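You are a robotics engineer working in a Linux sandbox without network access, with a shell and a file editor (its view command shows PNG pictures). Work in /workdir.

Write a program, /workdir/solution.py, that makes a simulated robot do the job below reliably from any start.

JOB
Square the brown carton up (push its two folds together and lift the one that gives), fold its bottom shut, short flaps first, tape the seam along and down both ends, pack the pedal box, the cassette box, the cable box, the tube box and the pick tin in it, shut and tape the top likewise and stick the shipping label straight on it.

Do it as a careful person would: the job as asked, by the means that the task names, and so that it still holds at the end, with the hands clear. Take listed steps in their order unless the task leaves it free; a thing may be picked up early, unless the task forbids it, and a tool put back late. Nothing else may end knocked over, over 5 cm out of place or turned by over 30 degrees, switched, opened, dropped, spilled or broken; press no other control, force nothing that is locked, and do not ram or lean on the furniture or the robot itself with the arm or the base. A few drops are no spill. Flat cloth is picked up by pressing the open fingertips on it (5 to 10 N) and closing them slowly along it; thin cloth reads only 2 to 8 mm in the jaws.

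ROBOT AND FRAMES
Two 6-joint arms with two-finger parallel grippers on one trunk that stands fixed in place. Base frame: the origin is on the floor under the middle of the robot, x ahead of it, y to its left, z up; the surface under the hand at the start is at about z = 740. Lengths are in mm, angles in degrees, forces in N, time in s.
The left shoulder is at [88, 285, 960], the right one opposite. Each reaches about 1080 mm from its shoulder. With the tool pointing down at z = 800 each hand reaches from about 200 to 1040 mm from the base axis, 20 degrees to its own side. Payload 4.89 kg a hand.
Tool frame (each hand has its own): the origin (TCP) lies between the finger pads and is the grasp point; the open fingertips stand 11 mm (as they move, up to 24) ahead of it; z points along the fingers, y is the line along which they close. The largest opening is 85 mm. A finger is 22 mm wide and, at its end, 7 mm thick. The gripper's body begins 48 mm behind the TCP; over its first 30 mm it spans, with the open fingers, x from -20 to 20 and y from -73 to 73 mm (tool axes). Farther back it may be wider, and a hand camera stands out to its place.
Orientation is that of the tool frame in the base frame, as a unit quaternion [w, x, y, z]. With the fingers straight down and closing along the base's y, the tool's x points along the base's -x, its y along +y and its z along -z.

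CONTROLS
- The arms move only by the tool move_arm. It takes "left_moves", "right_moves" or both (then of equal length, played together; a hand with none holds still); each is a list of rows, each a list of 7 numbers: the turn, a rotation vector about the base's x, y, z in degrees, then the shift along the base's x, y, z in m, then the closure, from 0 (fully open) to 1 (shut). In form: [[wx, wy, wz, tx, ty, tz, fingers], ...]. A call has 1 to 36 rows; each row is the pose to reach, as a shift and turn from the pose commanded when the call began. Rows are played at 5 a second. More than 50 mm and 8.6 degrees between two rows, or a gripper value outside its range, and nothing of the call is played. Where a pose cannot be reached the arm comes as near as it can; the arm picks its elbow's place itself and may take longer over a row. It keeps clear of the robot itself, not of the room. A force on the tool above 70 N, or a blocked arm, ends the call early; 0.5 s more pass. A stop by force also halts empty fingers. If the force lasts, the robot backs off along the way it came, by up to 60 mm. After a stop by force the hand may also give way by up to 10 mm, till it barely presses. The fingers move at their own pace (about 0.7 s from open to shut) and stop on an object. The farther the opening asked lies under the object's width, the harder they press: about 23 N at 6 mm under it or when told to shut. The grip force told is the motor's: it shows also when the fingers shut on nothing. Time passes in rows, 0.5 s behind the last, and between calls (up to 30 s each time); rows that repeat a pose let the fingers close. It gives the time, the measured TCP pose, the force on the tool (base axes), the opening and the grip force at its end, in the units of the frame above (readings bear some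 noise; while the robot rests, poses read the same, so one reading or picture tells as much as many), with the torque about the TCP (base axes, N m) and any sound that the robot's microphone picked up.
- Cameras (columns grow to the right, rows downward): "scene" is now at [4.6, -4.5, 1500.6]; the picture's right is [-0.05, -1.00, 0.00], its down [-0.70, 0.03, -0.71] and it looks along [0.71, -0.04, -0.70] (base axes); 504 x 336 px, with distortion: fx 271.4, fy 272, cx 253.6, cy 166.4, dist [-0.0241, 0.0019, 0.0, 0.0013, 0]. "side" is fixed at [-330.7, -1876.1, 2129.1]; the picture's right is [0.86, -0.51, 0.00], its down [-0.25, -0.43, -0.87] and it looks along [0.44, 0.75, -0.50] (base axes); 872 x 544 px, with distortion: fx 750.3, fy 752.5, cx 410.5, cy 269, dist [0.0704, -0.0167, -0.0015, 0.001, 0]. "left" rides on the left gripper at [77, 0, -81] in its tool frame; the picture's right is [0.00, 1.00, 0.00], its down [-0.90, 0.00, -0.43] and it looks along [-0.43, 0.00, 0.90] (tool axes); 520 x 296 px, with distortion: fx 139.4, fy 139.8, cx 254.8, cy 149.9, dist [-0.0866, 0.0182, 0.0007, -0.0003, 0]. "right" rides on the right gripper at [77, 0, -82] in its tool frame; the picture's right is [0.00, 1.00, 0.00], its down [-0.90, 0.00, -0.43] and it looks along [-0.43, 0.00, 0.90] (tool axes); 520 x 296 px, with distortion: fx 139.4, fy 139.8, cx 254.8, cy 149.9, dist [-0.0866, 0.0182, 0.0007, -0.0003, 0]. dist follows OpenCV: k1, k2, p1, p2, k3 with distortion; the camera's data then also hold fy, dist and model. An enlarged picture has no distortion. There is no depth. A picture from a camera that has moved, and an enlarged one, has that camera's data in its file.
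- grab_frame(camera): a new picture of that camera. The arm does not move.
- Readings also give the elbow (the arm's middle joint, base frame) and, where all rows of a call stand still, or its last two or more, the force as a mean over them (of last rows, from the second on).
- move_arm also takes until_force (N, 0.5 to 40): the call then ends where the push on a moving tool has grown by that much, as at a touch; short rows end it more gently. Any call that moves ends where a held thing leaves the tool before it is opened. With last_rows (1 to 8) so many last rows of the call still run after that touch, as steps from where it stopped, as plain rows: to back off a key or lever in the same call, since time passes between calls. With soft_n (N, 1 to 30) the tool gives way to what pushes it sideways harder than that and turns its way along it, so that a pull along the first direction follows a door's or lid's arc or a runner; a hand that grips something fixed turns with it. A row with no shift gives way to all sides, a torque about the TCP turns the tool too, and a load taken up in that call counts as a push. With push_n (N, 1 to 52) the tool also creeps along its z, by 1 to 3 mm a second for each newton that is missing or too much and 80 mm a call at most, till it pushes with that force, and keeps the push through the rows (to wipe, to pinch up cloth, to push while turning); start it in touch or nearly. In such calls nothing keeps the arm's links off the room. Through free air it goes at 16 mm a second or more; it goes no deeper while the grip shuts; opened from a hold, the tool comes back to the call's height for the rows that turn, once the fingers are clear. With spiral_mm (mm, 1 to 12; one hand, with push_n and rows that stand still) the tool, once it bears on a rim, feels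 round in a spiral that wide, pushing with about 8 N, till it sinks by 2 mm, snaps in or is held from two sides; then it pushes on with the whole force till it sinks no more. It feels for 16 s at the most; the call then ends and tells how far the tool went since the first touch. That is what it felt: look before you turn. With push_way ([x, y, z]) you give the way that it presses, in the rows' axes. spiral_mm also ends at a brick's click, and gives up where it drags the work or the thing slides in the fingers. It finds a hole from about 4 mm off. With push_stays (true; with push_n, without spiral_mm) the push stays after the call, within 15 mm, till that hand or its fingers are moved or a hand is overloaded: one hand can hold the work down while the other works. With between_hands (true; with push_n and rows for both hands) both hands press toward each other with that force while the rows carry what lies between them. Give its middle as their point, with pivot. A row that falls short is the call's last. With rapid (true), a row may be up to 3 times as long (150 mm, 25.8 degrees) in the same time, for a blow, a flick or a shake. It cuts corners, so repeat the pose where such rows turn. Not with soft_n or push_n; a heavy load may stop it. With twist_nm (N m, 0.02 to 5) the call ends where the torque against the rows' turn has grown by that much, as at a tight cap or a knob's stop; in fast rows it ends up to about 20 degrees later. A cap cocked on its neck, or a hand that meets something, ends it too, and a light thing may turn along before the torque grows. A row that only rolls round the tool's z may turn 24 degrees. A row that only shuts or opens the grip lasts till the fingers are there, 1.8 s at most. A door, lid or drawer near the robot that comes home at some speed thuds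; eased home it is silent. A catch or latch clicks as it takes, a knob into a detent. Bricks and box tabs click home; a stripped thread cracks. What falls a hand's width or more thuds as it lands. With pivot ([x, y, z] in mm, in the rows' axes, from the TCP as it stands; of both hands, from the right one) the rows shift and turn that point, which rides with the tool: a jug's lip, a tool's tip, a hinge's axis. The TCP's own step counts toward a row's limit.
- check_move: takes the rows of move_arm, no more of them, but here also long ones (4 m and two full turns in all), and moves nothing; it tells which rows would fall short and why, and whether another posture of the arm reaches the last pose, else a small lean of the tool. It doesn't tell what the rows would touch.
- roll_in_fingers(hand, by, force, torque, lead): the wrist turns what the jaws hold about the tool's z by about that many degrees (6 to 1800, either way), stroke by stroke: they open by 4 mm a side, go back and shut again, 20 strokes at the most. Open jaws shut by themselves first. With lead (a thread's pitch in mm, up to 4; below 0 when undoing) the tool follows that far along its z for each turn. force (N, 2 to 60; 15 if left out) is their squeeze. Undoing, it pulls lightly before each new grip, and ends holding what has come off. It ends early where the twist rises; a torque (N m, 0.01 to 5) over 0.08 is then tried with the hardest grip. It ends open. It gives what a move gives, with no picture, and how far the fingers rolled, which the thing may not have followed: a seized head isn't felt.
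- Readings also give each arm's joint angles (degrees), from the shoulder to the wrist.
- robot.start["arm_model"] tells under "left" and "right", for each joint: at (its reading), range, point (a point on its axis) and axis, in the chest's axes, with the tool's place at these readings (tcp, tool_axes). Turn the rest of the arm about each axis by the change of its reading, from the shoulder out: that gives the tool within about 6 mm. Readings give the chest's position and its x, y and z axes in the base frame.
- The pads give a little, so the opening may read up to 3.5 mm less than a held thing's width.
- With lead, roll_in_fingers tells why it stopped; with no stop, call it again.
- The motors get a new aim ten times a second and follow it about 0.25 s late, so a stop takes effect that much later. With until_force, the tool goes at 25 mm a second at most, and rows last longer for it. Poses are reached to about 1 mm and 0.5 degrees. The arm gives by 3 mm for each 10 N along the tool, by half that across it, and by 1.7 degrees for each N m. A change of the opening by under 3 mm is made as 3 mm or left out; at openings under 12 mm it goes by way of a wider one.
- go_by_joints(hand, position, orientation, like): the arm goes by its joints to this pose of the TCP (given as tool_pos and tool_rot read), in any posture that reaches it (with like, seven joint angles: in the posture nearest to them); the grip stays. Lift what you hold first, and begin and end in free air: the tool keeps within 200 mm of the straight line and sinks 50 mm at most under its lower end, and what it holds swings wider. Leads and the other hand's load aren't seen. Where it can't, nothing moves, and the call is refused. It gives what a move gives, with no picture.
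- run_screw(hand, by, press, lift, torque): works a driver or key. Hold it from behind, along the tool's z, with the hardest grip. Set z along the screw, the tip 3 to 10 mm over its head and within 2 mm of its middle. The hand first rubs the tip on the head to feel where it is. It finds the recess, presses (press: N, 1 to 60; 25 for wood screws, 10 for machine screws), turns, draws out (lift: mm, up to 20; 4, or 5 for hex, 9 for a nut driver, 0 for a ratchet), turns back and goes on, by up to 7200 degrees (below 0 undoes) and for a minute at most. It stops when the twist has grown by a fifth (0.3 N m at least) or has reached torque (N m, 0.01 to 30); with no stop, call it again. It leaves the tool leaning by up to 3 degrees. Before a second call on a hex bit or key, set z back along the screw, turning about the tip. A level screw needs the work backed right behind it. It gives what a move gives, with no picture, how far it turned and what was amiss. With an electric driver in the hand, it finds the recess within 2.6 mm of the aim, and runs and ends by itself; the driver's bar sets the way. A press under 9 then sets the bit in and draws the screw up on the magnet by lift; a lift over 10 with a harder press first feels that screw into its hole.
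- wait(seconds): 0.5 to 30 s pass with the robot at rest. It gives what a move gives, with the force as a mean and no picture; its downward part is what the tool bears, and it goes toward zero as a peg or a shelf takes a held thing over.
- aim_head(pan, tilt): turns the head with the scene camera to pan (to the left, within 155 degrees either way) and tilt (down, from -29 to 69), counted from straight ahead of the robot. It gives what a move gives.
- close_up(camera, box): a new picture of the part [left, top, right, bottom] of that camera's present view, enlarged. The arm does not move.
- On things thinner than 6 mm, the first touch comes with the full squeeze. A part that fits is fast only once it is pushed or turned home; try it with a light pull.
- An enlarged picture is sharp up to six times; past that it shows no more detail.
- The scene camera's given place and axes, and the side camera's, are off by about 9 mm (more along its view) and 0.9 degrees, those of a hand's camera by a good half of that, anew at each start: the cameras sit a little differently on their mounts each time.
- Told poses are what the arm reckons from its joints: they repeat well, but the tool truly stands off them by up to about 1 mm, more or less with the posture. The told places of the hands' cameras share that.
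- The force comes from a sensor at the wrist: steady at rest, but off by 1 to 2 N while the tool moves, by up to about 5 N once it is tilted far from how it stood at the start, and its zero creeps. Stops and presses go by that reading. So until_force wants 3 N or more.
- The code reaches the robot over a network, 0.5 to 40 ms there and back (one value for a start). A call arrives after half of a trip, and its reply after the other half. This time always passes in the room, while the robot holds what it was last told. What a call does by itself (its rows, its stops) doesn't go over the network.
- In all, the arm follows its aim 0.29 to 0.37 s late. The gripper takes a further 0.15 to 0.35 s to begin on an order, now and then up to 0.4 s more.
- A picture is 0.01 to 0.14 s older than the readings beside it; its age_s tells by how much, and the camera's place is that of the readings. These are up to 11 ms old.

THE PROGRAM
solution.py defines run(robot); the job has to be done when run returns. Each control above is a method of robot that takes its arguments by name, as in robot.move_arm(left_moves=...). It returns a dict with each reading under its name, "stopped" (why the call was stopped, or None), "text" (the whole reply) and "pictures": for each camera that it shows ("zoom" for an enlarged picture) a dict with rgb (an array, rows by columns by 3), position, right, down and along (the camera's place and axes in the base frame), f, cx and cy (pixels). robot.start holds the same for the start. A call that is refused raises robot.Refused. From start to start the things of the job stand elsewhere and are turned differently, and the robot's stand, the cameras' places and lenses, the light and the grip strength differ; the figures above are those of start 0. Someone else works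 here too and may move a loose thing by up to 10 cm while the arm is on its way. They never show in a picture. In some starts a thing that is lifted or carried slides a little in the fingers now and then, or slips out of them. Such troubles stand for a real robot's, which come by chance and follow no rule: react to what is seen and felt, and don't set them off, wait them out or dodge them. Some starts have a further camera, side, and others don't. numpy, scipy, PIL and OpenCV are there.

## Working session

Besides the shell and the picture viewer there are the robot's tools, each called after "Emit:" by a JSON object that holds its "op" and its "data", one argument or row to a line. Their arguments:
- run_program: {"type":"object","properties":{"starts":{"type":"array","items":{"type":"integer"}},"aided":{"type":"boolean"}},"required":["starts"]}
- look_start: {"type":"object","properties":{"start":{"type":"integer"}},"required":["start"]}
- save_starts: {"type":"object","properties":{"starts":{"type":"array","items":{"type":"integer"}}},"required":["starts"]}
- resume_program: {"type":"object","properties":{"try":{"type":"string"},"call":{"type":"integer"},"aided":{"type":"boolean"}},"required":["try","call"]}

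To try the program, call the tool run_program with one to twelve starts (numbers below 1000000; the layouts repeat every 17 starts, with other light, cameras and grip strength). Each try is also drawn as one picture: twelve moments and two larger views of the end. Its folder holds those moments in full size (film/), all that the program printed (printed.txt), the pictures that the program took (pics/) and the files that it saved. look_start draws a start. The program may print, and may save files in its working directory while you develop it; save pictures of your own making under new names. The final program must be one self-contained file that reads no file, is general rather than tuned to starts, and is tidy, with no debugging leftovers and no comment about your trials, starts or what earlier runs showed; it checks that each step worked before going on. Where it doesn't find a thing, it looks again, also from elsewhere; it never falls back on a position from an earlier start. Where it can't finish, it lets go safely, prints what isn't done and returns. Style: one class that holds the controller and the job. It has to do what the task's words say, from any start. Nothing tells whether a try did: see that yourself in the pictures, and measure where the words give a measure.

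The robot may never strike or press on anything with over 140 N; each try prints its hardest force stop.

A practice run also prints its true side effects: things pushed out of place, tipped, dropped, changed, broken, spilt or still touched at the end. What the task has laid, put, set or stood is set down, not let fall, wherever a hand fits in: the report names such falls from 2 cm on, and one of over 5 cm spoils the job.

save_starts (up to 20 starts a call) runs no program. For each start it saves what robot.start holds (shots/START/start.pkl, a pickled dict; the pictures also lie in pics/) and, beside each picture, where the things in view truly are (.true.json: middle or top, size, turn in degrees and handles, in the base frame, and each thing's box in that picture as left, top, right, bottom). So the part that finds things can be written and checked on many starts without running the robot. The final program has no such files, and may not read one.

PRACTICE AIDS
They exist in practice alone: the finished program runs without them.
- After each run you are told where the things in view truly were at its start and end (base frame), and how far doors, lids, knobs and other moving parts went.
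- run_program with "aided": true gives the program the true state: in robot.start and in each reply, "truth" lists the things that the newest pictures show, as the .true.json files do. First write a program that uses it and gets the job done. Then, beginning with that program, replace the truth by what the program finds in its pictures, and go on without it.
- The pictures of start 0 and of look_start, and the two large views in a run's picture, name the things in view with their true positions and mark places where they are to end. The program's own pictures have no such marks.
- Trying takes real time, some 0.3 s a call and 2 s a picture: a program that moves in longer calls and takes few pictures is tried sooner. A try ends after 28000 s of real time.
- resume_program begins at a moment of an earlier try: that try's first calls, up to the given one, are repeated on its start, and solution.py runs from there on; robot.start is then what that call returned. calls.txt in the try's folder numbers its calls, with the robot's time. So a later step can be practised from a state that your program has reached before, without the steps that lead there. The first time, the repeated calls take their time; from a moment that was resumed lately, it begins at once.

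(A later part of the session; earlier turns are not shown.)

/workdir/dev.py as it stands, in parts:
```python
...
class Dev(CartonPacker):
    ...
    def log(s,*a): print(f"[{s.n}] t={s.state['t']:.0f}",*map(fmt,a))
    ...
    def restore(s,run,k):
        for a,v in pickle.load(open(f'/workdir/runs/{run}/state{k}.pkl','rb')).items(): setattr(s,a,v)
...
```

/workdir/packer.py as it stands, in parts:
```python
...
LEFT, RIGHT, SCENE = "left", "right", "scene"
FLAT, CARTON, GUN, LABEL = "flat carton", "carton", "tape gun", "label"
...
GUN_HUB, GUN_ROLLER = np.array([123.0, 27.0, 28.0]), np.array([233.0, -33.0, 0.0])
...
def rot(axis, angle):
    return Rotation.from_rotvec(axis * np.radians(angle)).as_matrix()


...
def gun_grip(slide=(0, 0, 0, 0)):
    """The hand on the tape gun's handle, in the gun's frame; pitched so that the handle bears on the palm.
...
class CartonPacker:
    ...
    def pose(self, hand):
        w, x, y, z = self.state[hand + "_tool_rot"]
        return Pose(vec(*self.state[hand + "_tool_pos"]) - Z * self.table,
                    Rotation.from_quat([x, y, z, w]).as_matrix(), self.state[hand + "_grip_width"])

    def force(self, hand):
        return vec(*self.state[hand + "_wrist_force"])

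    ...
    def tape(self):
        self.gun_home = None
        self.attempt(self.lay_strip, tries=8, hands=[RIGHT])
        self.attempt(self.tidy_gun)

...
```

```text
truly, at the start (base frame, mm): pedal box middle [934.0, 326.0, 764.0], turned -105.0 degrees; brown carton inside top [761.0, -47.0, 818.0], turned 9.0 degrees; cassette box middle [848.0, 353.0, 780.0], turned -110.0 degrees; cable box middle [761.0, 392.0, 759.0], turned -104.0 degrees; tube box middle [871.0, 228.0, 762.0], turned -20.0 degrees; pick tin middle [740.0, 278.0, 755.0], turned -14.0 degrees; shipping label middle [787.0, -559.0, 815.0], turned -115.0 degrees; brown carton left bottom flap middle [732.0, -92.0, 748.0], turned to 0.0 degrees (shut 90.0, open 0.0); brown carton front bottom flap middle [767.0, -90.0, 742.0], turned to 0.0 degrees (shut 90.0, open 0.0); brown carton left wall middle [719.0, -8.0, 748.0], turned to 2.0 degrees (shut 90.0, open 0.0); red tape gun middle [784.0, -366.0, 769.0], turned -8.0 degrees; brown carton left top flap middle [706.0, 76.0, 748.0], turned to 0.0 degrees (shut 90.0, open 0.0); brown carton front top flap middle [740.0, 85.0, 742.0], turned to 0.0 degrees (shut 90.0, open 0.0); brown carton back bottom flap middle [915.0, -68.0, 751.0], turned to 0.0 degrees (shut 90.0, open 0.0); brown carton back wall middle [902.0, 20.0, 751.0], turned to 178.0 degrees (shut 90.0, open 0.0); white order tray middle [831.0, 317.0, 746.0], turned -108.0 degrees
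truly, at the end (base frame, mm): brown carton middle [765.0, 45.0, 792.0], turned -39.0 degrees; pedal box middle [675.0, 24.0, 767.0], turned -128.0 degrees; brown carton inside top [716.0, -15.0, 748.0], turned -39.0 degrees; cassette box middle [782.0, -64.0, 783.0], turned -129.0 degrees; cable box middle [741.0, -22.0, 761.0], turned -128.0 degrees; tube box middle [668.0, 27.0, 805.0], turned 51.0 degrees; pick tin middle [738.0, -27.0, 787.0], turned 52.0 degrees; shipping label middle [787.0, -559.0, 815.0], turned -115.0 degrees; label feeder middle [789.0, -560.0, 777.0], turned -115.0 degrees; red tape gun middle [793.0, -358.0, 769.0], turned -17.0 degrees
truly, parts that move: brown carton left bottom flap turns from 90 (shut) to 0 (open) degrees: 0 at the start, 0 to 98.8 on the way, 89.7 at the end; brown carton front bottom flap turns from 90 (shut) to 0 (open) degrees: 0 at the start, -1.4 to 90.3 on the way, 90 at the end; brown carton left wall turns from 90 (shut) to 0 (open) degrees: 2 at the start, 2 to 91.8 on the way, 88.8 at the end; brown carton left top flap turns from 90 (shut) to 0 (open) degrees: 0 at the start, 0 to 97.8 on the way, 88 at the end; brown carton front top flap turns from 90 (shut) to 0 (open) degrees: 0 at the start, 0 to 90.3 on the way, 52.3 at the end; brown carton back bottom flap turns from 90 (shut) to 0 (open) degrees: 0 at the start, 0 to 90.3 on the way, 90 at the end; brown carton back wall turns from 90 (shut) to 0 (open) degrees: 178 at the start, 88.2 to 178 on the way, 91.2 at the end; brown carton back top flap turns from 90 (shut) to 0 (open) degrees: 0 at the start, -38.2 to 90.3 on the way, 52.3 at the end
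Trying again: the tape has torn off too early.
Trying again: the tape has torn off too early.
Trying again: the tape has torn off too early.
Trying again: the tape has torn off too early.
Trying again: the tape has torn off too early.
Trying again: the tape has torn off too early.
Trying again: the tape has torn off too early.
Giving up: the tape has torn off too early. Not done: tape the top; stick the label on.

start 94: the program ran to its end; ended at 1379 s after 748 calls; force stops 0; side effects: none; picture: runs/105_start94/film.png
truly, at the start (base frame, mm): brown carton middle [781.0, 174.0, 742.0], turned -97.0 degrees; pedal box middle [681.0, 445.0, 764.0], turned 91.0 degrees; brown carton inside top [737.0, 179.0, 818.0], turned -97.0 degrees; cassette box middle [771.0, 442.0, 780.0], turned 86.0 degrees; cable box middle [865.0, 428.0, 759.0], turned 92.0 degrees; tube box middle [715.0, 556.0, 762.0], turned 176.0 degrees; pick tin middle [855.0, 543.0, 755.0], turned -178.0 degrees; shipping label middle [838.0, -374.0, 815.0], turned -67.0 degrees; brown carton back bottom flap middle [674.0, 36.0, 751.0], turned to 0.0 degrees (shut 90.0, open 0.0); white order tray middle [777.0, 481.0, 746.0], turned 88.0 degrees; brown carton back wall middle [762.0, 25.0, 751.0], turned to 178.0 degrees (shut 90.0, open 0.0); brown carton front bottom flap middle [693.0, 185.0, 742.0], turned to 0.0 degrees (shut 90.0, open 0.0); red tape gun middle [786.0, -184.0, 769.0], turned -6.0 degrees; brown carton left bottom flap middle [701.0, 219.0, 748.0], turned to 0.0 degrees (shut 90.0, open 0.0); brown carton back top flap middle [851.0, 14.0, 751.0], turned to 0.0 degrees (shut 90.0, open 0.0); brown carton left wall middle [785.0, 208.0,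 748.0], turned to 2.0 degrees (shut 90.0, open 0.0)
truly, at the end (base frame, mm): brown carton middle [773.0, 69.0, 792.0], turned -43.0 degrees; pedal box middle [684.0, 59.0, 767.0], turned -133.0 degrees; brown carton inside top [720.0, 13.0, 748.0], turned -43.0 degrees; cassette box middle [788.0, -38.0, 783.0], turned 47.0 degrees; cable box middle [745.0, 7.0, 761.0], turned -130.0 degrees; tube box middle [682.0, 64.0, 805.0], turned -132.0 degrees; pick tin middle [746.0, 6.0, 787.0], turned -131.0 degrees; shipping label middle [838.0, -374.0, 815.0], turned -67.0 degrees; white order tray middle [777.0, 481.0, 746.0], turned 88.0 degrees; label feeder middle [841.0, -373.0, 777.0], turned -67.0 degrees
truly, parts that move: brown carton back bottom flap turns from 90 (shut) to 0 (open) degrees: 0 at the start, 0 to 90.3 on the way, 90 at the end; brown carton back wall turns from 90 (shut) to 0 (open) degrees: 178 at the start, 88.3 to 178 on the way, 92.5 at the end; brown carton front bottom flap turns from 90 (shut) to 0 (open) degrees: 0 at the start, -1.2 to 90.3 on the way, 90 at the end; brown carton left bottom flap turns from 90 (shut) to 0 (open) degrees: 0 at the start, 0 to 99.3 on the way, 89.7 at the end; brown carton back top flap turns from 90 (shut) to 0 (open) degrees: 0 at the start, -38.4 to 90.3 on the way, 90.3 at the end; brown carton left wall turns from 90 (shut) to 0 (open) degrees: 2 at the start, 2 to 91.7 on the way, 87.5 at the end; brown carton left top flap turns from 90 (shut) to 0 (open) degrees: 0 at the start, 0 to 98.4 on the way, 90 at the end; brown carton front top flap turns from 90 (shut) to 0 (open) degrees: 0 at the start, -0.1 to 90.3 on the way, 90.3 at the end
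Trying again: the tape gun slipped out of the fingers.
Trying again: a pose is out of reach.
Trying again: the tape has torn off too early.
Trying again: the tape has torn off too early.
Trying again: the tape has torn off too early.
Trying again: the tape has torn off too early.
Trying again: a pose is out of reach.
Trying again: the tape has torn off too early.
Giving up: the tape has torn off too early. Not done: tape the top; stick the label on.

start 95: the program ran to its end; ended at 1280 s after 702 calls; force stops 0; side effects: none; picture: runs/105_start95/film.png
truly, at the start (base frame, mm): pedal box middle [840.0, 415.0, 764.0], turned -89.0 degrees; brown carton inside top [676.0, 97.0, 818.0], turned -70.0 degrees; cassette box middle [750.0, 418.0, 780.0], turned -94.0 degrees; cable box middle [656.0, 432.0, 759.0], turned -88.0 degrees; tube box middle [806.0, 304.0, 762.0], turned -4.0 degrees; pick tin middle [667.0, 316.0, 755.0], turned 2.0 degrees; shipping label middle [764.0, -434.0, 815.0], turned -76.0 degrees; brown carton back bottom flap middle [685.0, -59.0, 751.0], turned to 0.0 degrees (shut 90.0, open 0.0); brown carton right bottom flap middle [701.0, -90.0, 744.0], turned to -0.0 degrees (shut 90.0, open 0.0); white order tray middle [744.0, 378.0, 746.0], turned -92.0 degrees; brown carton front bottom flap middle [635.0, 82.0, 742.0], turned to 0.0 degrees (shut 90.0, open 0.0); brown carton back wall middle [769.0, -29.0, 751.0], turned to 178.0 degrees (shut 90.0, open 0.0); brown carton left bottom flap middle [626.0, 117.0, 748.0], turned to 0.0 degrees (shut 90.0, open 0.0); red tape gun middle [754.0, -241.0, 769.0], turned 1.0 degrees; brown carton left wall middle [706.0, 146.0, 748.0], turned to 2.0 degrees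 (shut 90.0, open 0.0); brown carton back top flap middle [852.0, 1.0, 751.0], turned to 0.0 degrees (shut 90.0, open 0.0)
truly, at the end (base frame, mm): brown carton middle [755.0, 57.0, 792.0], turned -41.0 degrees; pedal box middle [664.0, 45.0, 767.0], turned 48.0 degrees; brown carton inside top [704.0, 0.0, 748.0], turned -41.0 degrees; cassette box middle [768.0, -50.0, 783.0], turned -131.0 degrees; cable box middle [726.0, -2.0, 760.0], turned 49.0 degrees; tube box middle [663.0, 52.0, 805.0], turned 49.0 degrees; pick tin middle [729.0, -7.0, 787.0], turned 50.0 degrees; shipping label middle [764.0, -434.0, 815.0], turned -76.0 degrees; label feeder middle [767.0, -433.0, 777.0], turned -76.0 degrees; white order tray middle [744.0, 378.0, 746.0], turned -92.0 degrees
truly, parts that move: brown carton back bottom flap turns from 90 (shut) to 0 (open) degrees: 0 at the start, 0 to 90.3 on the way, 90 at the end; brown carton right bottom flap turns from 90 (shut) to 0 (open) degrees: -0 at the start, -0 to 98 on the way, 89.7 at the end; brown carton front bottom flap turns from 90 (shut) to 0 (open) degrees: 0 at the start, 0 to 90.3 on the way, 90 at the end; brown carton back wall turns from 90 (shut) to 0 (open) degrees: 178 at the start, 88.1 to 178 on the way, 91.7 at the end; brown carton left bottom flap turns from 90 (shut) to 0 (open) degrees: 0 at the start, 0 to 98.5 on the way, 89.7 at the end; brown carton left wall turns from 90 (shut) to 0 (open) degrees: 2 at the start, 2 to 92 on the way, 88.3 at the end; brown carton back top flap turns from 90 (shut) to 0 (open) degrees: 0 at the start, -38.6 to 90.3 on the way, 90.3 at the end; brown carton left top flap turns from 90 (shut) to 0 (open) degrees: 0 at the start, 0 to 98.6 on the way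, 90 at the end
Trying again: the tape has torn off too early.
Trying again: a pose is out of reach.
Trying again: the tape has torn off too early.
Trying again: the tape has torn off too early.
Trying again: the tape has torn off too early.
Trying again: the tape has torn off too early.
Trying again: the tape has torn off too early.
Giving up: the tape has torn off too early. Not done: tape the top; stick the label on.

start 96: the program ran to its end; ended at 1393 s after 826 calls; force stops 0; side effects: none; picture: runs/105_start96/film.png
truly, at the start (base frame, mm): pedal box middle [713.0, 258.0, 764.0], turned 94.0 degrees; brown carton inside top [720.0, -25.0, 818.0], turned -62.0 degrees; cassette box middle [803.0, 259.0, 780.0], turned 89.0 degrees; cable box middle [898.0, 250.0, 759.0], turned 95.0 degrees; tube box middle [742.0, 370.0, 762.0], turned 179.0 degrees; pick tin middle [882.0, 364.0, 755.0], turned -175.0 degrees; shipping label middle [916.0, -549.0, 815.0], turned -75.0 degrees; brown carton left bottom flap middle [668.0, -13.0, 748.0], turned to 0.0 degrees (shut 90.0, open 0.0); brown carton front bottom flap middle [681.0, -46.0, 742.0], turned to 0.0 degrees (shut 90.0, open 0.0); white order tray middle [808.0, 299.0, 746.0], turned 91.0 degrees; brown carton back bottom flap middle [751.0, -179.0, 751.0], turned to 0.0 degrees (shut 90.0, open 0.0); brown carton right bottom flap middle [771.0, -208.0, 744.0], turned to -0.0 degrees (shut 90.0, open 0.0); brown carton left wall middle [743.0, 27.0, 748.0], turned to 2.0 degrees (shut 90.0, open 0.0); brown carton back wall middle [830.0, -137.0, 751.0], turned to 178.0 degrees (shut 90.0, open 0.0)
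truly, at the end (base frame, mm): brown carton middle [754.0, 44.0, 792.0], turned -41.0 degrees; pedal box middle [663.0, 30.0, 767.0], turned 49.0 degrees; brown carton inside top [703.0, -14.0, 748.0], turned -41.0 degrees; cassette box middle [769.0, -64.0, 783.0], turned 48.0 degrees; cable box middle [730.0, -22.0, 761.0], turned -129.0 degrees; tube box middle [659.0, 32.0, 805.0], turned -131.0 degrees; pick tin middle [729.0, -24.0, 787.0], turned -129.0 degrees; shipping label middle [916.0, -549.0, 815.0], turned -75.0 degrees; red tape gun middle [796.0, -337.0, 769.0], turned -15.0 degrees; label feeder middle [919.0, -549.0, 777.0], turned -75.0 degrees
truly, parts that move: brown carton left bottom flap turns from 90 (shut) to 0 (open) degrees: 0 at the start, 0 to 99.2 on the way, 89.7 at the end; brown carton front bottom flap turns from 90 (shut) to 0 (open) degrees: 0 at the start, 0 to 90.3 on the way, 90 at the end; brown carton back bottom flap turns from 90 (shut) to 0 (open) degrees: 0 at the start, 0 to 90.3 on the way, 90 at the end; brown carton right bottom flap turns from 90 (shut) to 0 (open) degrees: -0 at the start, -0 to 99.8 on the way, 89.7 at the end; brown carton left wall turns from 90 (shut) to 0 (open) degrees: 2 at the start, 2 to 94.8 on the way, 87.5 at the end; brown carton back wall turns from 90 (shut) to 0 (open) degrees: 178 at the start, 85.2 to 178 on the way, 92.5 at the end; brown carton left top flap turns from 90 (shut) to 0 (open) degrees: 0 at the start, 0 to 98.7 on the way, 88.7 at the end; brown carton front top flap turns from 90 (shut) to 0 (open) degrees: 0 at the start, 0 to 90.3 on the way, 52.8 at the end
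Trying again: the pedal box slipped out of the fingers.
Trying again: the pedal box slipped out of the fingers.
Trying again: the tape has torn off too early.
Trying again: the tape has torn off too early.
Trying again: the tape has torn off too early.
Trying again: the tape gun slipped out of the fingers.
Trying again: the tape gun slipped out of the fingers.
Trying again: the tape has torn off too early.
Trying again: the tape has torn off too early.
Giving up: the tape gun slipped out of the fingers. Not done: tape the top; stick the label on.

start 97: the program ran to its end; ended at 1212 s after 697 calls; force stops 0; side effects: none; picture: runs/105_start97/film.png
truly, at the start (base frame, mm): pedal box middle [871.0, 372.0, 764.0], turned -87.0 degrees; brown carton inside top [720.0, 40.0, 818.0], turned -68.0 degrees; cassette box middle [781.0, 371.0, 780.0], turned -92.0 degrees; cable box middle [686.0, 381.0, 759.0], turned -86.0 degrees; tube box middle [842.0, 260.0, 762.0], turned -2.0 degrees; pick tin middle [702.0, 266.0, 755.0], turned 4.0 degrees; shipping label middle [812.0, -489.0, 815.0], turned -110.0 degrees; white order tray middle [776.0, 331.0, 746.0], turned -90.0 degrees; brown carton back bottom flap middle [734.0, -116.0, 751.0], turned to 0.0 degrees (shut 90.0, open 0.0); brown carton front bottom flap middle [679.0, 23.0, 742.0], turned to 0.0 degrees (shut 90.0, open 0.0); brown carton left bottom flap middle [670.0, 58.0, 748.0], turned to 0.0 degrees (shut 90.0, open 0.0); brown carton back wall middle [816.0, -83.0, 751.0], turned to 178.0 degrees (shut 90.0, open 0.0); red tape gun middle [767.0, -276.0, 769.0], turned 6.0 degrees; brown carton left wall middle [749.0, 89.0, 748.0], turned to 2.0 degrees (shut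 90.0, open 0.0)
truly, at the end (base frame, mm): brown carton middle [763.0, 44.0, 792.0], turned -39.0 degrees; pedal box middle [673.0, 28.0, 767.0], turned 50.0 degrees; brown carton inside top [714.0, -15.0, 748.0], turned -39.0 degrees; cassette box middle [779.0, -64.0, 783.0], turned -130.0 degrees; cable box middle [740.0, -19.0, 761.0], turned 52.0 degrees; tube box middle [664.0, 32.0, 805.0], turned 50.0 degrees; pick tin middle [736.0, -26.0, 787.0], turned 51.0 degrees; shipping label middle [812.0, -489.0, 815.0], turned -110.0 degrees; label feeder middle [815.0, -490.0, 777.0], turned -110.0 degrees; white order tray middle [776.0, 331.0, 746.0], turned -90.0 degrees
truly, parts that move: brown carton back bottom flap turns from 90 (shut) to 0 (open) degrees: 0 at the start, 0 to 90.3 on the way, 90 at the end; brown carton front bottom flap turns from 90 (shut) to 0 (open) degrees: 0 at the start, -0.7 to 90.3 on the way, 90 at the end; brown carton left bottom flap turns from 90 (shut) to 0 (open) degrees: 0 at the start, 0 to 99.2 on the way, 89.7 at the end; brown carton back wall turns from 90 (shut) to 0 (open) degrees: 178 at the start, 87.9 to 178 on the way, 91.1 at the end; brown carton left wall turns from 90 (shut) to 0 (open) degrees: 2 at the start, 2 to 92.1 on the way, 88.9 at the end; brown carton left top flap turns from 90 (shut) to 0 (open) degrees: 0 at the start, 0 to 98.7 on the way, 87.9 at the end; brown carton front top flap turns from 90 (shut) to 0 (open) degrees: 0 at the start, 0 to 90.3 on the way, 52.2 at the end; brown carton right bottom flap turns from 90 (shut) to 0 (open) degrees: -0 at the start, -0 to 97.8 on the way, 89.7 at the end
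Trying again: the tape has torn off too early.
Trying again: the tape has torn off too early.
Trying again: the tape has torn off too early.
Trying again: the tape has torn off too early.
Trying again: the tape has torn off too early.
Trying again: the tape has torn off too early.
Trying again: the tape has torn off too early.
Giving up: the tape has torn off too early. Not done: tape the top; stick the label on.

start 98: the program ran to its end; ended at 1234 s after 676 calls; force stops 0; side effects: none; picture: runs/105_start98/film.png
truly, at the start (base frame, mm): pedal box middle [737.0, 405.0, 764.0], turned 8.0 degrees; brown carton inside top [745.0, -40.0, 818.0], turned -90.0 degrees; cassette box middle [745.0, 315.0, 780.0], turned 3.0 degrees; cable box middle [743.0, 220.0, 759.0], turned 9.0 degrees; tube box middle [851.0, 385.0, 762.0], turned 93.0 degrees; pick tin middle [856.0, 245.0, 755.0], turned 99.0 degrees; shipping label middle [857.0, -545.0, 815.0], turned -90.0 degrees; brown carton back bottom flap middle [701.0, -190.0, 751.0], turned to 0.0 degrees (shut 90.0, open 0.0); brown carton right bottom flap middle [705.0, -225.0, 744.0], turned to -0.0 degrees (shut 90.0, open 0.0); brown carton back wall middle [790.0, -190.0, 751.0], turned to 178.0 degrees (shut 90.0, open 0.0); brown carton front bottom flap middle [701.0, -40.0, 742.0], turned to 0.0 degrees (shut 90.0, open 0.0); white order tray middle [785.0, 314.0, 746.0], turned 5.0 degrees; brown carton left bottom flap middle [705.0, -5.0, 748.0], turned to 0.0 degrees (shut 90.0, open 0.0); brown carton left wall middle [790.0, -5.0, 748.0], turned to 2.0 degrees (shut 90.0, open 0.0); brown carton back top flap middle [879.0, -190.0, 751.0], turned to 0.0 degrees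 (shut 90.0, open 0.0); red tape gun middle [809.0, -395.0, 769.0], turned 0.0 degrees
truly, at the end (base frame, mm): brown carton middle [770.0, 45.0, 792.0], turned -42.0 degrees; pedal box middle [678.0, 31.0, 767.0], turned 49.0 degrees; brown carton inside top [719.0, -12.0, 748.0], turned -42.0 degrees; cassette box middle [786.0, -63.0, 783.0], turned 48.0 degrees; cable box middle [743.0, -25.0, 761.0], turned 50.0 degrees; tube box middle [682.0, 31.0, 805.0], turned -132.0 degrees; pick tin middle [741.0, -22.0, 787.0], turned -129.0 degrees; shipping label middle [857.0, -545.0, 815.0], turned -90.0 degrees; label feeder middle [860.0, -545.0, 777.0], turned -90.0 degrees; red tape gun middle [825.0, -369.0, 769.0], turned -18.0 degrees; white order tray middle [785.0, 314.0, 746.0], turned 5.0 degrees
truly, parts that move: brown carton back bottom flap turns from 90 (shut) to 0 (open) degrees: 0 at the start, 0 to 90.3 on the way, 90 at the end; brown carton right bottom flap turns from 90 (shut) to 0 (open) degrees: -0 at the start, -0 to 96.9 on the way, 89.7 at the end; brown carton back wall turns from 90 (shut) to 0 (open) degrees: 178 at the start, 86.1 to 178 on the way, 92.5 at the end; brown carton front bottom flap turns from 90 (shut) to 0 (open) degrees: 0 at the start, 0 to 90.3 on the way, 90 at the end; brown carton left bottom flap turns from 90 (shut) to 0 (open) degrees: 0 at the start, 0 to 98.6 on the way, 89.7 at the end; brown carton left wall turns from 90 (shut) to 0 (open) degrees: 2 at the start, 2 to 93.9 on the way, 87.5 at the end; brown carton back top flap turns from 90 (shut) to 0 (open) degrees: 0 at the start, -38.3 to 90.3 on the way, 52.8 at the end; brown carton left top flap turns from 90 (shut) to 0 (open) degrees: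 0 at the start, 0 to 98.2 on the way, 88.7 at the end
Trying again: the tape has torn off too early.
Trying again: the tape has torn off too early.
Trying again: the tape has torn off too early.
Trying again: the tape has torn off too early.
Trying again: the tape has torn off too early.
Trying again: the tape has torn off too early.
Trying again: the tape has torn off too early.
Giving up: the tape has torn off too early. Not done: tape the top; stick the label on.

start 99: the program ran to its end; ended at 1239 s after 699 calls; force stops 0; side effects: none; picture: runs/105_start99/film.png
truly, at the start (base frame, mm): brown carton middle [774.0, 104.0, 742.0], turned 81.0 degrees; pedal box middle [793.0, 568.0, 764.0], turned -84.0 degrees; brown carton inside top [818.0, 97.0, 818.0], turned 81.0 degrees; cassette box middle [703.0, 563.0, 780.0], turned -89.0 degrees; cable box middle [608.0, 569.0, 759.0], turned -83.0 degrees; tube box middle [768.0, 454.0, 762.0], turned 1.0 degrees; pick tin middle [628.0, 454.0, 755.0], turned 7.0 degrees; shipping label middle [747.0, -445.0, 815.0], turned -78.0 degrees; brown carton back top flap middle [709.0, 266.0, 751.0], turned to 0.0 degrees (shut 90.0, open 0.0); white order tray middle [700.0, 523.0, 746.0], turned -87.0 degrees; brown carton back wall middle [797.0, 252.0, 751.0], turned to 178.0 degrees (shut 90.0, open 0.0); brown carton front top flap middle [686.0, 118.0, 742.0], turned to 0.0 degrees (shut 90.0, open 0.0); red tape gun middle [721.0, -241.0, 769.0], turned 2.0 degrees; brown carton left top flap middle [684.0, 82.0, 748.0], turned to 0.0 degrees (shut 90.0, open 0.0); brown carton left wall middle [768.0, 69.0, 748.0], turned to 2.0 degrees (shut 90.0, open 0.0)
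truly, at the end (base frame, mm): brown carton middle [747.0, 58.0, 792.0], turned -42.0 degrees; pedal box middle [654.0, 44.0, 767.0], turned 49.0 degrees; brown carton inside top [696.0, 0.0, 748.0], turned -42.0 degrees; cassette box middle [760.0, -49.0, 783.0], turned 49.0 degrees; cable box middle [720.0, -11.0, 761.0], turned 51.0 degrees; tube box middle [655.0, 49.0, 805.0], turned 48.0 degrees; pick tin middle [718.0, -10.0, 787.0], turned 50.0 degrees; shipping label middle [747.0, -445.0, 815.0], turned -78.0 degrees; white order tray middle [700.0, 523.0, 746.0], turned -87.0 degrees; label feeder middle [750.0, -444.0, 777.0], turned -78.0 degrees
truly, parts that move: brown carton back top flap turns from 90 (shut) to 0 (open) degrees: 0 at the start, -38.2 to 90.3 on the way, 52.9 at the end; brown carton back wall turns from 90 (shut) to 0 (open) degrees: 178 at the start, 88.1 to 178 on the way, 92.6 at the end; brown carton front top flap turns from 90 (shut) to 0 (open) degrees: 0 at the start, 0 to 90.3 on the way, 52.8 at the end; brown carton left top flap turns from 90 (shut) to 0 (open) degrees: 0 at the start, 0 to 99.5 on the way, 88.8 at the end; brown carton left wall turns from 90 (shut) to 0 (open) degrees: 2 at the start, 2 to 92 on the way, 87.4 at the end; brown carton right top flap turns from 90 (shut) to 0 (open) degrees: -0 at the start, -0.1 to 97.5 on the way, 88.8 at the end; brown carton back bottom flap turns from 90 (shut) to 0 (open) degrees: 0 at the start, 0 to 90.3 on the way, 90 at the end; brown carton right wall turns from 90 (shut) to 0 (open) degrees: 2 at the start, 2 to 91.9 on the way, 87.4 at the end
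Trying again: the tape has torn off too early.
Trying again: the tape has torn off too early.
Trying again: the tape has torn off too early.
Trying again: the tape has torn off too early.
Trying again: the tape has torn off too early.
Trying again: the tape has torn off too early.
Trying again: the tape has torn off too early.
Giving up: the tape has torn off too early. Not done: tape the top; stick the label on.

start 100: the program ran to its end; ended at 1280 s after 734 calls; force stops 0; side effects: none; picture: runs/105_start100/film.png
truly, at the start (base frame, mm): pedal box middle [911.0, 396.0, 764.0], turned -84.0 degrees; brown carton inside top [732.0, 54.0, 818.0], turned -78.0 degrees; cassette box middle [822.0, 391.0, 780.0], turned -89.0 degrees; cable box middle [726.0, 395.0, 759.0], turned -83.0 degrees; tube box middle [888.0, 283.0, 762.0], turned 1.0 degrees; pick tin middle [748.0, 281.0, 755.0], turned 7.0 degrees; shipping label middle [790.0, -488.0, 815.0], turned -85.0 degrees; brown carton back bottom flap middle [720.0, -102.0, 751.0], turned to 0.0 degrees (shut 90.0, open 0.0); brown carton right bottom flap middle [731.0, -135.0, 744.0], turned to -0.0 degrees (shut 90.0, open 0.0); red tape gun middle [787.0, -268.0, 769.0], turned -6.0 degrees; brown carton back wall middle [806.0, -83.0, 751.0], turned to 178.0 degrees (shut 90.0, open 0.0); brown carton front bottom flap middle [689.0, 45.0, 742.0], turned to 0.0 degrees (shut 90.0, open 0.0); white order tray middle [819.0, 351.0, 746.0], turned -87.0 degrees; brown carton left bottom flap middle [685.0, 80.0, 748.0], turned to 0.0 degrees (shut 90.0, open 0.0); brown carton right top flap middle [897.0, -100.0, 744.0], turned to -0.0 degrees (shut 90.0, open 0.0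); brown carton back top flap middle [893.0, -65.0, 751.0], turned to 0.0 degrees (shut 90.0, open 0.0)
truly, at the end (base frame, mm): brown carton middle [768.0, 43.0, 792.0], turned -42.0 degrees; pedal box middle [676.0, 29.0, 767.0], turned 49.0 degrees; brown carton inside top [717.0, -15.0, 748.0], turned -42.0 degrees; cassette box middle [782.0, -65.0, 783.0], turned 49.0 degrees; cable box middle [744.0, -23.0, 761.0], turned 50.0 degrees; tube box middle [672.0, 30.0, 805.0], turned 49.0 degrees; pick tin middle [737.0, -26.0, 787.0], turned 50.0 degrees; shipping label middle [790.0, -488.0, 815.0], turned -85.0 degrees; label feeder middle [793.0, -488.0, 777.0], turned -85.0 degrees; white order tray middle [819.0, 351.0, 746.0], turned -87.0 degrees
truly, parts that move: brown carton back bottom flap turns from 90 (shut) to 0 (open) degrees: 0 at the start, 0 to 90.3 on the way, 90 at the end; brown carton right bottom flap turns from 90 (shut) to 0 (open) degrees: -0 at the start, -0 to 98.1 on the way, 89.7 at the end; brown carton back wall turns from 90 (shut) to 0 (open) degrees: 178 at the start, 88.1 to 178 on the way, 91.7 at the end; brown carton front bottom flap turns from 90 (shut) to 0 (open) degrees: 0 at the start, -1.4 to 90.3 on the way, 90 at the end; brown carton left bottom flap turns from 90 (shut) to 0 (open) degrees: 0 at the start, 0 to 100.3 on the way, 89.7 at the end; brown carton right top flap turns from 90 (shut) to 0 (open) degrees: -0 at the start, -0 to 97.7 on the way, 88.4 at the end; brown carton back top flap turns from 90 (shut) to 0 (open) degrees: 0 at the start, -38.2 to 90.3 on the way, 52.5 at the end; brown carton left wall turns from 90 (shut) to 0 (open) degrees: 2 at the start, 2 to 91.9 on the way, 88.3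 at the end
Trying again: the cassette box slipped out of the fingers.
Trying again: the tube box slipped out of the fingers.
Trying again: the tape has torn off too early.
Trying again: the tape has torn off too early.
Trying again: the tape has torn off too early.
Trying again: the tape has torn off too early.
Trying again: the tape has torn off too early.
Trying again: the tape has torn off too early.
Trying again: the tape has torn off too early.
Giving up: the tape has torn off too early. Not done: tape the top; stick the label on.

start 101: the program ran to its end; ended at 1169 s after 675 calls; force stops 0; side effects: none; picture: runs/105_start101/film.png
truly, at the start (base frame, mm): brown carton middle [759.0, 45.0, 742.0], turned -54.0 degrees; pedal box middle [912.0, 374.0, 764.0], turned -106.0 degrees; brown carton inside top [723.0, 18.0, 818.0], turned -54.0 degrees; cassette box middle [827.0, 403.0, 780.0], turned -111.0 degrees; cable box middle [740.0, 444.0, 759.0], turned -105.0 degrees; tube box middle [847.0, 278.0, 762.0], turned -21.0 degrees; pick tin middle [717.0, 330.0, 755.0], turned -15.0 degrees; shipping label middle [881.0, -488.0, 815.0], turned -85.0 degrees; brown carton front bottom flap middle [687.0, -8.0, 742.0], turned to 0.0 degrees (shut 90.0, open 0.0); brown carton back bottom flap middle [776.0, -129.0, 751.0], turned to 0.0 degrees (shut 90.0, open 0.0); brown carton left bottom flap middle [669.0, 22.0, 748.0], turned to 0.0 degrees (shut 90.0, open 0.0); brown carton back wall middle [848.0, -76.0, 751.0], turned to 178.0 degrees (shut 90.0, open 0.0); brown carton left wall middle [738.0, 73.0, 748.0], turned to 2.0 degrees (shut 90.0, open 0.0); red tape gun middle [802.0, -316.0, 769.0], turned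 -9.0 degrees; brown carton left top flap middle [806.0, 123.0, 748.0], turned to 0.0 degrees (shut 90.0, open 0.0); brown carton front top flap middle [830.0, 97.0, 742.0], turned to 0.0 degrees (shut 90.0, open 0.0)
truly, at the end (base frame, mm): brown carton middle [766.0, 42.0, 792.0], turned -40.0 degrees; pedal box middle [675.0, 27.0, 767.0], turned -130.0 degrees; brown carton inside top [716.0, -16.0, 748.0], turned -40.0 degrees; cassette box middle [782.0, -68.0, 783.0], turned -131.0 degrees; cable box middle [741.0, -25.0, 761.0], turned -130.0 degrees; tube box middle [672.0, 29.0, 805.0], turned 49.0 degrees; pick tin middle [740.0, -29.0, 787.0], turned 51.0 degrees; shipping label middle [881.0, -488.0, 815.0], turned -85.0 degrees; label feeder middle [884.0, -488.0, 777.0], turned -85.0 degrees; white order tray middle [809.0, 367.0, 746.0], turned -109.0 degrees
truly, parts that move: brown carton front bottom flap turns from 90 (shut) to 0 (open) degrees: 0 at the start, -0.9 to 90.3 on the way, 90 at the end; brown carton back bottom flap turns from 90 (shut) to 0 (open) degrees: 0 at the start, 0 to 90.3 on the way, 90 at the end; brown carton left bottom flap turns from 90 (shut) to 0 (open) degrees: 0 at the start, 0 to 100.2 on the way, 89.7 at the end; brown carton back wall turns from 90 (shut) to 0 (open) degrees: 178 at the start, 87.3 to 178 on the way, 91.6 at the end; brown carton left wall turns from 90 (shut) to 0 (open) degrees: 2 at the start, 2 to 92.7 on the way, 88.4 at the end; brown carton left top flap turns from 90 (shut) to 0 (open) degrees: 0 at the start, 0 to 98.5 on the way, 88.3 at the end; brown carton front top flap turns from 90 (shut) to 0 (open) degrees: 0 at the start, -0.1 to 90.3 on the way, 52.5 at the end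; brown carton right wall turns from 90 (shut) to 0 (open) degrees: 2 at the start, 2 to 92.7 on the way, 88.4 at the end
Trying again: the tape has torn off too early.
Trying again: the tape has torn off too early.
Trying again: the tape has torn off too early.
Trying again: the tape has torn off too early.
Trying again: the tape has torn off too early.
Trying again: the tape has torn off too early.
Trying again: the tape has torn off too early.
Giving up: the tape has torn off too early. Not done: tape the top; stick the label on.
```

```bash
cd /workdir && cp tmp/solution_099.py tmp/last_good.py; sed -n '/def run_tape/,/def is_taped/p' solution.py; grep -n "heard" solution.py; awk '$1>=395 && $1<=450 {printf "%s:%s:%s  ", $1,$2,substr($4,1,4)}' runs/105_start101/calls.txt
```

```text
    def run_tape(self, grip):
        """One strip: up the far end wall, along the seam and down the near end wall, where it is cut."""
        carton, top = self.places[CARTON], self.height
        along = rot(Z, carton.yaw) @ Y

        def roll(*way, **options):
            """Take the roller through points (along the seam, over the top, the handle's lean)."""
            if "snap" in self.heard and not self.tape_cut:
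                raise RuntimeError("the tape has torn off too early")
            poses = (with_roller_at(grip, y, top + z, lean) for y, z, lean in way)
            return self.go(RIGHT, *poses, frame=carton, **options)

        # The tape sticks where the roller presses, so each face is felt for first. Corners are passed clear.
        self.heard = ""
        roll((-145, -53, -5), step=30)
        unloaded = self.force(RIGHT)
        roll((-124, -53, -5), step=6)
        carton = shifted(carton, along * (self.bear(RIGHT, along, 6.5, unloaded, 0.6, 12) - 2))
        roll((-122, -4, -5), step=10)
        roll((-127, 2, -5), (-126, 11, -5), (-118, 19, -5), (-105, 19, -5), (-105, 19, -5), step=6)
        unloaded = self.force(RIGHT)
        roll((-105, 12, -5), step=4)
        grip = shifted(grip, X * self.bear(RIGHT, -Z, 7, unloaded, 2.5, 12))
        if not roll((-20, 12, 0), step=10, until_force=8):
            self.go(RIGHT, self.off(RIGHT, Z * 15), step=10)
            roll((-20, 24, 0), (-20, 12, 0), step=10)

        # Now the tape holds the flaps, and the left hand makes way and keeps the carton from sliding.
        self.go(LEFT, self.off(LEFT, Z * 20 + along * 10), placed(carton, beside_seam(top, 22)))
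        idle = self.force(LEFT)
        self.go(LEFT, beside_seam(top, -8), frame=carton, step=6)
        self.bear(LEFT, -Z, 26, idle, 2.3, 8)
        roll((60, 10.5, 25), (104, 9, 42), step=12)
        roll((114, 12, 46), (124, 11, 52), (133, 6, 58), (133, -6, 58), step=6)
        unloaded = self.force(RIGHT)
        roll((124, -8, 58), step=6)
        carton = shifted(carton, -along * (self.bear(RIGHT, -along, 6.5, unloaded, 0.8, 12) - 2))
        roll((122, -51, 58), step=6)

        # Tilting the gun brings its blade onto the tape.
        roll((122, -51, 50), turn=3)
        for lean in range(47, 28, -3):
            roll((122, -51, lean), turn=1.5)
            if "snap" in self.heard:
                break
        else:
            raise RuntimeError("the tape does not tear off")
        self.tape_cut = True
        roll((150, -48, lean + 3), step=10)
        self.go(LEFT, self.off(LEFT, vec(30, 60, 60)))
        self.park(LEFT)

    def is_taped(self):
914:        self.robot, self.state, self.heard = robot, robot.start, ""
941:        self.heard += " ".join(row for row in reply["text"].splitlines() if "heard" in row)
1741:            if "snap" in self.heard and not self.tape_cut:
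1747:        self.heard = ""
1777:            if "snap" in self.heard:
395:608.6:clos  396:608.7:clos  397:612.8:move  398:612.8:clos  399:613.8:move  400:616.9:move  401:618.7:move  402:618.7:grab  403:618.7:clos  404:626.4:move  405:626.4:grab  406:626.4:clos  407:628.6:move  408:630.0:move  409:631.0:move  410:632.0:move  411:635.5:move  412:636.5:move  413:640.3:move  414:645.3:move  415:650.8:move  416:653.4:move  417:655.4:move  418:656.6:move  419:658.6:move  420:659.7:move  421:665.5:move  422:666.3:move  423:667.5:move  424:667.5:clos  425:671.7:move  426:671.7:clos  427:675.5:move  428:676.5:move  429:677.5:move  430:677.5:clos  431:677.6:clos  432:683.2:move  433:683.2:clos  434:684.3:move  435:687.3:move  436:689.3:move  437:689.3:grab  438:689.3:clos  439:697.4:move  440:697.4:grab  441:697.4:clos  442:699.9:move  443:701.3:move  444:702.3:move  445:703.3:move  446:705.0:move  447:707.9:move  448:708.9:move  449:709.7:move  450:713.5:move  
```

```bash
cd /workdir && grep DONE runs/097_start70/notes.txt; cat > solution.py <<'E'
import sys; sys.path[:0]=['/workdir','/workdir/tmp']
from dev import *
class W(Dev):
    def call(s,control,**a):
        r=super().call(control,**a)
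        h=[l for l in r['text'].split('\n') if 'heard' in l]
        if RIGHT in s.loads and control=='move_arm':
            c=s.places[CARTON]; p,R,_=s.pose(RIGHT); g=gun_grip(); ro=(p+R@g.R.T@(GUN_ROLLER-g.p)-c.p)@rot(Z,c.yaw)-Z*s.height
            s.log(ro,s.force(RIGHT)@rot(Z,c.yaw),h)
            if ro[1]<0 or ro[2]>-40: s.heard=''
        return r
def run(robot):
    s=W(robot); s.restore('097_start70',6); s.gripped=0
    s.tape(); s.log('done')
E
```

```text
[54] t=41 DONE 0 look the table over real 67 (wall 2.0)
[111] t=135 DONE 1 square the carton up real 204 (wall 89.6)
[132] t=191 DONE 2 fold the bottom shut real 287 (wall 87.4)
[184] t=292 DONE 3 tape the bottom real 443 (wall 87.4)
[217] t=362 DONE 4 turn the carton upright real 518 (wall 87.5)
[359] t=558 DONE 5 pack the five things real 729 (wall 87.5)
[380] t=604 DONE 6 fold the top shut real 786 (wall 87.5)
[434] t=704 DONE 7 tape the top real 951 (wall 87.5)
[469] t=768 DONE 8 stick the label on real 1040 (wall 87.5)
```

Emit:
{"op": "resume_program", "data": {
  "try": "097_start70",
  "call": 380,
  "aided": true
}}

```text
start 70: the program crashed; ended at 1404 s after 374 calls; force stops 0; side effects: wj carton front top is still touched; wj gun is still touched; picture: runs/106_start70/film.png
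truly, at the start (base frame, mm): brown carton middle [759.0, 91.0, 742.0], turned -72.0 degrees; pedal box middle [907.0, 403.0, 764.0], turned -99.0 degrees; brown carton inside top [716.0, 77.0, 818.0], turned -72.0 degrees; cassette box middle [819.0, 421.0, 780.0], turned -104.0 degrees; cable box middle [728.0, 450.0, 759.0], turned -98.0 degrees; tube box middle [855.0, 299.0, 762.0], turned -14.0 degrees; pick tin middle [719.0, 335.0, 755.0], turned -8.0 degrees; shipping label middle [805.0, -429.0, 815.0], turned -99.0 degrees; brown carton back bottom flap middle [722.0, -79.0, 751.0], turned to 0.0 degrees (shut 90.0, open 0.0); brown carton front bottom flap middle [674.0, 63.0, 742.0], turned to 0.0 degrees (shut 90.0, open 0.0); red tape gun middle [786.0, -229.0, 769.0], turned -11.0 degrees; brown carton left bottom flap middle [667.0, 98.0, 748.0], turned to 0.0 degrees (shut 90.0, open 0.0); brown carton back wall middle [806.0, -51.0, 751.0], turned to 178.0 degrees (shut 90.0, open 0.0); white order tray middle [806.0, 383.0, 746.0], turned -102.0 degrees; brown carton left wall middle [748.0, 124.0, 748.0], turned to 2.0 degrees (shut 90.0, open 0.0)
truly, at the end (base frame, mm): brown carton middle [771.0, 70.0, 792.0], turned -41.0 degrees; pedal box middle [681.0, 57.0, 767.0], turned -132.0 degrees; brown carton inside top [720.0, 12.0, 748.0], turned -41.0 degrees; cassette box middle [786.0, -37.0, 783.0], turned -131.0 degrees; cable box middle [742.0, 9.0, 760.0], turned -130.0 degrees; tube box middle [676.0, 59.0, 805.0], turned 49.0 degrees; pick tin middle [738.0, 5.0, 786.0], turned 52.0 degrees; shipping label middle [805.0, -429.0, 815.0], turned -99.0 degrees; brown carton front top flap middle [746.0, 41.0, 843.0], turned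 to 90.3 degrees (shut 90.0, open 0.0); brown carton left top flap middle [668.0, 60.0, 839.0], turned to 90.0 degrees (shut 90.0, open 0.0); red tape gun middle [540.0, 171.0, 1037.0], turned -42.0 degrees; brown carton left wall middle [638.0, 84.0, 792.0], turned to 87.5 degrees (shut 90.0, open 0.0); brown carton back top flap middle [699.0, -21.0, 843.0], turned to 90.2 degrees (shut 90.0, open 0.0); brown carton front bottom flap middle [746.0, 41.0, 742.0], turned to 90.0 degrees (shut 90.0, open 0.0); brown carton left bottom flap middle [668.0, 60.0, 745.0], turned to 89.7 degrees (shut 90.0, open 0.0); brown carton right top flap middle [777.0, -39.0, 839.0], turned to 90.0 degrees (shut 90.0, open 0.0)
truly, parts that move: brown carton back bottom flap turns from 90 (shut) to 0 (open) degrees: 0 at the start, -2.9 to 90.3 on the way, 90 at the end; brown carton front bottom flap turns from 90 (shut) to 0 (open) degrees: 0 at the start, 0 to 90.3 on the way, 90 at the end; brown carton left bottom flap turns from 90 (shut) to 0 (open) degrees: 0 at the start, 0 to 98.8 on the way, 89.7 at the end; brown carton back wall turns from 90 (shut) to 0 (open) degrees: 178 at the start, 85.8 to 178 on the way, 92.5 at the end; brown carton left wall turns from 90 (shut) to 0 (open) degrees: 2 at the start, 2 to 94.2 on the way, 87.5 at the end; brown carton left top flap turns from 90 (shut) to 0 (open) degrees: 0 at the start, 0 to 97.8 on the way, 90 at the end; brown carton front top flap turns from 90 (shut) to 0 (open) degrees: 0 at the start, -1.5 to 90.3 on the way, 90.3 at the end; brown carton back top flap turns from 90 (shut) to 0 (open) degrees: 0 at the start, -38 to 90.3 on the way, 90.2 at the end
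7] t=1388 [  0.1 -15.1  12.7] [ 0.7 -0.2  2.4] ()
[368] t=1388 [ -0.1 -14.3  12.6] [ 1.6 -0.   1.9] ()
[369] t=1394 [ -1.7 105.5  11.7] [ 0.3 -0.2  0.9] (heard: rip, rip, rip)
[370] t=1397 [ -1.  137.   -6.6] [ 0.5  0.2 -5. ] ()
[371] t=1398 [ -1.  127.4  -8.7] [ 0.7  0.7 -5.5] ()
[372] t=1400 [  0.1 126.  -11.5] [ 0.8  7.3 -3.8] (heard: rip)
[373] t=1402 [ -0.9 126.  -54.7] [ 0.5  7.4 -4.2] (heard: rip, snap, rip)
[374] SHORT ['right hand out of reach, approached as far as the arm can: row 11 (row 11: the arm would meet the other arm; short by 6.0 mm and 0.0 degrees)']
[374] t=1404 [ -1.4 150.2  75.8] [ 0.7  0.1 -5.8] (heard: snap)
Traceback (most recent call last):
  File "/workdir/packer.py", line 1814, in lay_strip
    self.run_tape(grip)
    ~~~~~~~~~~~~~^^^^^^
  File "/workdir/packer.py", line 1774, in run_tape
    roll((122, -51, 50), turn=3)
    ~~~~^^^^^^^^^^^^^^^^^^^^^^^^
  File "/workdir/packer.py", line 1742, in roll
    raise RuntimeError("the tape has torn off too early")
RuntimeError: the tape has torn off too early

During handling of the above exception, another exception occurred:

Traceback (most recent call last):
  File "solution.py", line 14, in run
    s.tape(); s.log('done')
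    ~~~~~~^^
  File "/workdir/packer.py", line 1828, in tape
    self.attempt(self.lay_strip, tries=8, hands=[RIGHT])
    ~~~~~~~~~~~~^^^^^^^^^^^^^^^^^^^^^^^^^^^^^^^^^^^^^^^^
  File "/workdir/packer.py", line 1096, in attempt
    return step(*arguments)
  File "/workdir/packer.py", line 1818, in lay_strip
    self.break_off_taping(grip)
    ~~~~~~~~~~~~~~~~~~~~~^^^^^^
  File "/workdir/packer.py", line 1716, in break_off_taping
    self.go(RIGHT, self.off(RIGHT, away + Z * 15), self.off(RIGHT, away + Z * (clear - roller[2])), step=15)
    ~~~~~~~^^^^^^^^^^^^^^^^^^^^^^^^^^^^^^^^^^^^^^^^^^^^^^^^^^^^^^^^^^^^^^^^^^^^^^^^^^^^^^^^^^^^^^^^^^^^^^^^^
  File "/workdir/packer.py", line 1016, in go
    return self.move(**{hand: way}, **options)
           ~~~~~~~~~^^^^^^^^^^^^^^^^^^^^^^^^^^
  File "/workdir/packer.py", line 974, in move
    stopped = self.send({hand: path[first:first + 36] for hand, path in paths.items()}, guard)
  File "/workdir/packer.py", line 1002, in send
    raise RuntimeError("a pose is out of reach")
RuntimeError: a pose is out of reach
```

```bash
cd /workdir; head -48 runs/106_start70/printed.txt | cut -c1-150; grep -h "SHORT" runs/106_start70/printed.txt | cut -c1-200 | head -4
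```

```text
[9] t=620 [   1.2 -190.3  -36.3] [ 0.3  1.2 -4.9] ()
[12] t=623 [   0.3 -143.8  -53.1] [ 0.3  0.9 -4.4] ()
[13] t=624 [   1.3 -126.2  -54.2] [ 1.3 -1.9 -4.9] ()
[14] t=625 [   1.  -125.7  -54.4] [ 1.5 -4.3 -4. ] (heard: rip)
[15] t=626 [   1.3 -124.8  -54.5] [ 1.7 -5.3 -4.6] ()
[16] t=628 [   0.4 -124.1   -5.9] [ 1.3 -4.9 -4.9] (heard: snap, rip)
[17] t=630 [  0.8 -97.7  18.4] [ 0.3  1.  -4.4] ()
[18] t=631 [  0.9 -96.7  12.9] [ 1.3  1.8 -0.8] (heard: rip)
[19] t=632 [  0.6 -96.6  12.8] [1.4 1.  2.9] ()
[20] t=637 [  1.  -12.5  12.6] [0.6 0.4 2.9] (heard: rip, rip, rip)
[21] t=641 [  1.2 -12.   12.8] [0.7 1.  3.6] ()
[22] t=642 [  1.2 -12.3  12.7] [1.  1.2 2.6] ()
[23] t=644 [  1.  -11.9  12.7] [1.  0.9 2.6] ()
[24] t=649 [ -0.4 108.1  11.1] [ 0.6 -0.7  1.8] (heard: rip, rip, rip)
[25] t=653 [  1.1 138.9  -7.7] [ 0.6  0.7 -4.3] ()
[26] t=655 [  0.9 130.   -9.4] [ 0.5  0.3 -4.4] ()
[27] t=656 [  1.5 127.1 -12.6] [ 0.6  6.1 -4.7] (heard: rip)
[28] t=657 [  1.5 126.7 -12.7] [ 0.2  8.3 -4.1] ()
[29] t=658 [  1.3 126.5 -13.1] [ 0.8  5.8 -5.1] ()
[30] t=659 [  1.4 126.2 -12.9] [ 0.3  7.6 -3.9] ()
[31] t=661 [  1.2 126.3 -55.7] [ 0.2  7.4 -3.6] (heard: rip, snap, rip)
[32] SHORT ['right hand out of reach, approached as far as the arm can: row 11 (row 11: the arm would meet the other arm; short by 6.0 mm and 0.0 degr
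[32] t=664 [  0.9 149.7  73.1] [ 0.5  1.  -4.8] (heard: snap)
Trying again: a pose is out of reach.
[33] SHORT ['right hand out of reach, approached as far as the arm can: row 1 (row 1: the arm would meet the other arm; short by 31.0 mm and 0.0 degre
[33] t=665 [  0.8 150.   73.4] [ 0.5  0.8 -4.9] ()
[34] t=666 [  0.8 150.   73.3] [ 0.3  1.  -4.9] ()
[35] t=670 [-561.1 -184.2   82.5] [ 0.8  0.7 -4.4] ()
[36] t=678 [-104.4 -358.9   84.8] [ 0.4  0.3 -5.1] ()
[37] t=683 [-105.  -359.2  -34.8] [ 0.2  0.6 -4.4] ()
[38] t=686 [-104.7 -359.7  -75.8] [ 0.8  0.  -3.5] ()
[39] t=687 [-105.2 -359.5  -75.4] [ 0.5  0.3 -5. ] ()
[61] t=730 [   0.6 -190.   -35.8] [ 0.6  1.6 -4.2] ()
[64] t=732 [   0.3 -144.6  -53.3] [ 0.8  1.2 -4.2] ()
[65] t=734 [   0.7 -126.6  -53.2] [ 1.2 -1.2 -4.4] ()
[66] t=734 [   0.8 -125.5  -54.1] [ 1.  -5.  -4.4] (heard: rip)
[67] t=736 [  -0.1 -125.7   -5.4] [ 0.6 -4.3 -5.5] (heard: snap, rip)
[68] t=739 [ -0.1 -99.8  18.9] [ 0.9  1.5 -4.8] ()
[69] t=740 [ -0.4 -99.6  13.5] [ 0.9  1.6 -1. ] ()
[70] t=741 [ -0.6 -99.3  13.4] [1.  0.9 2.4] (heard: rip)
[71] t=745 [ -0.7 -14.2  13.4] [ 0.8 -0.1  1.4] (heard: rip, rip, rip)
[72] t=749 [ -0.4 -14.1  13.3] [0.  0.7 4. ] ()
[73] t=751 [ -0.3 -14.   13.2] [0.4 1.3 2.2] ()
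[74] t=752 [  0.1 -14.1  13.2] [0.9 1.2 2.5] ()
[75] t=757 [ -1.1 104.1  12.1] [ 1.  -0.2  1.8] (heard: rip, rip, rip)
[76] t=761 [ -0.4 136.9  -6. ] [ 0.6  0.5 -4.5] ()
[77] t=762 [ -0.3 128.4  -9.2] [ 0.6  1.2 -4.8] ()
[78] t=763 [  0.2 127.2 -11.8] [ 0.2  7.4 -4.6] (heard: rip)
[32] SHORT ['right hand out of reach, approached as far as the arm can: row 11 (row 11: the arm would meet the other arm; short by 6.0 mm and 0.0 degrees)']
[33] SHORT ['right hand out of reach, approached as far as the arm can: row 1 (row 1: the arm would meet the other arm; short by 31.0 mm and 0.0 degrees)']
[80] SHORT ['right hand out of reach, approached as far as the arm can: row 11 (row 11: the arm would meet the other arm; short by 6.0 mm and 0.0 degrees)']
[81] SHORT ['right hand out of reach, approached as far as the arm can: row 1 (row 1: the arm would meet the other arm; short by 31.0 mm and 0.0 degrees)']
```

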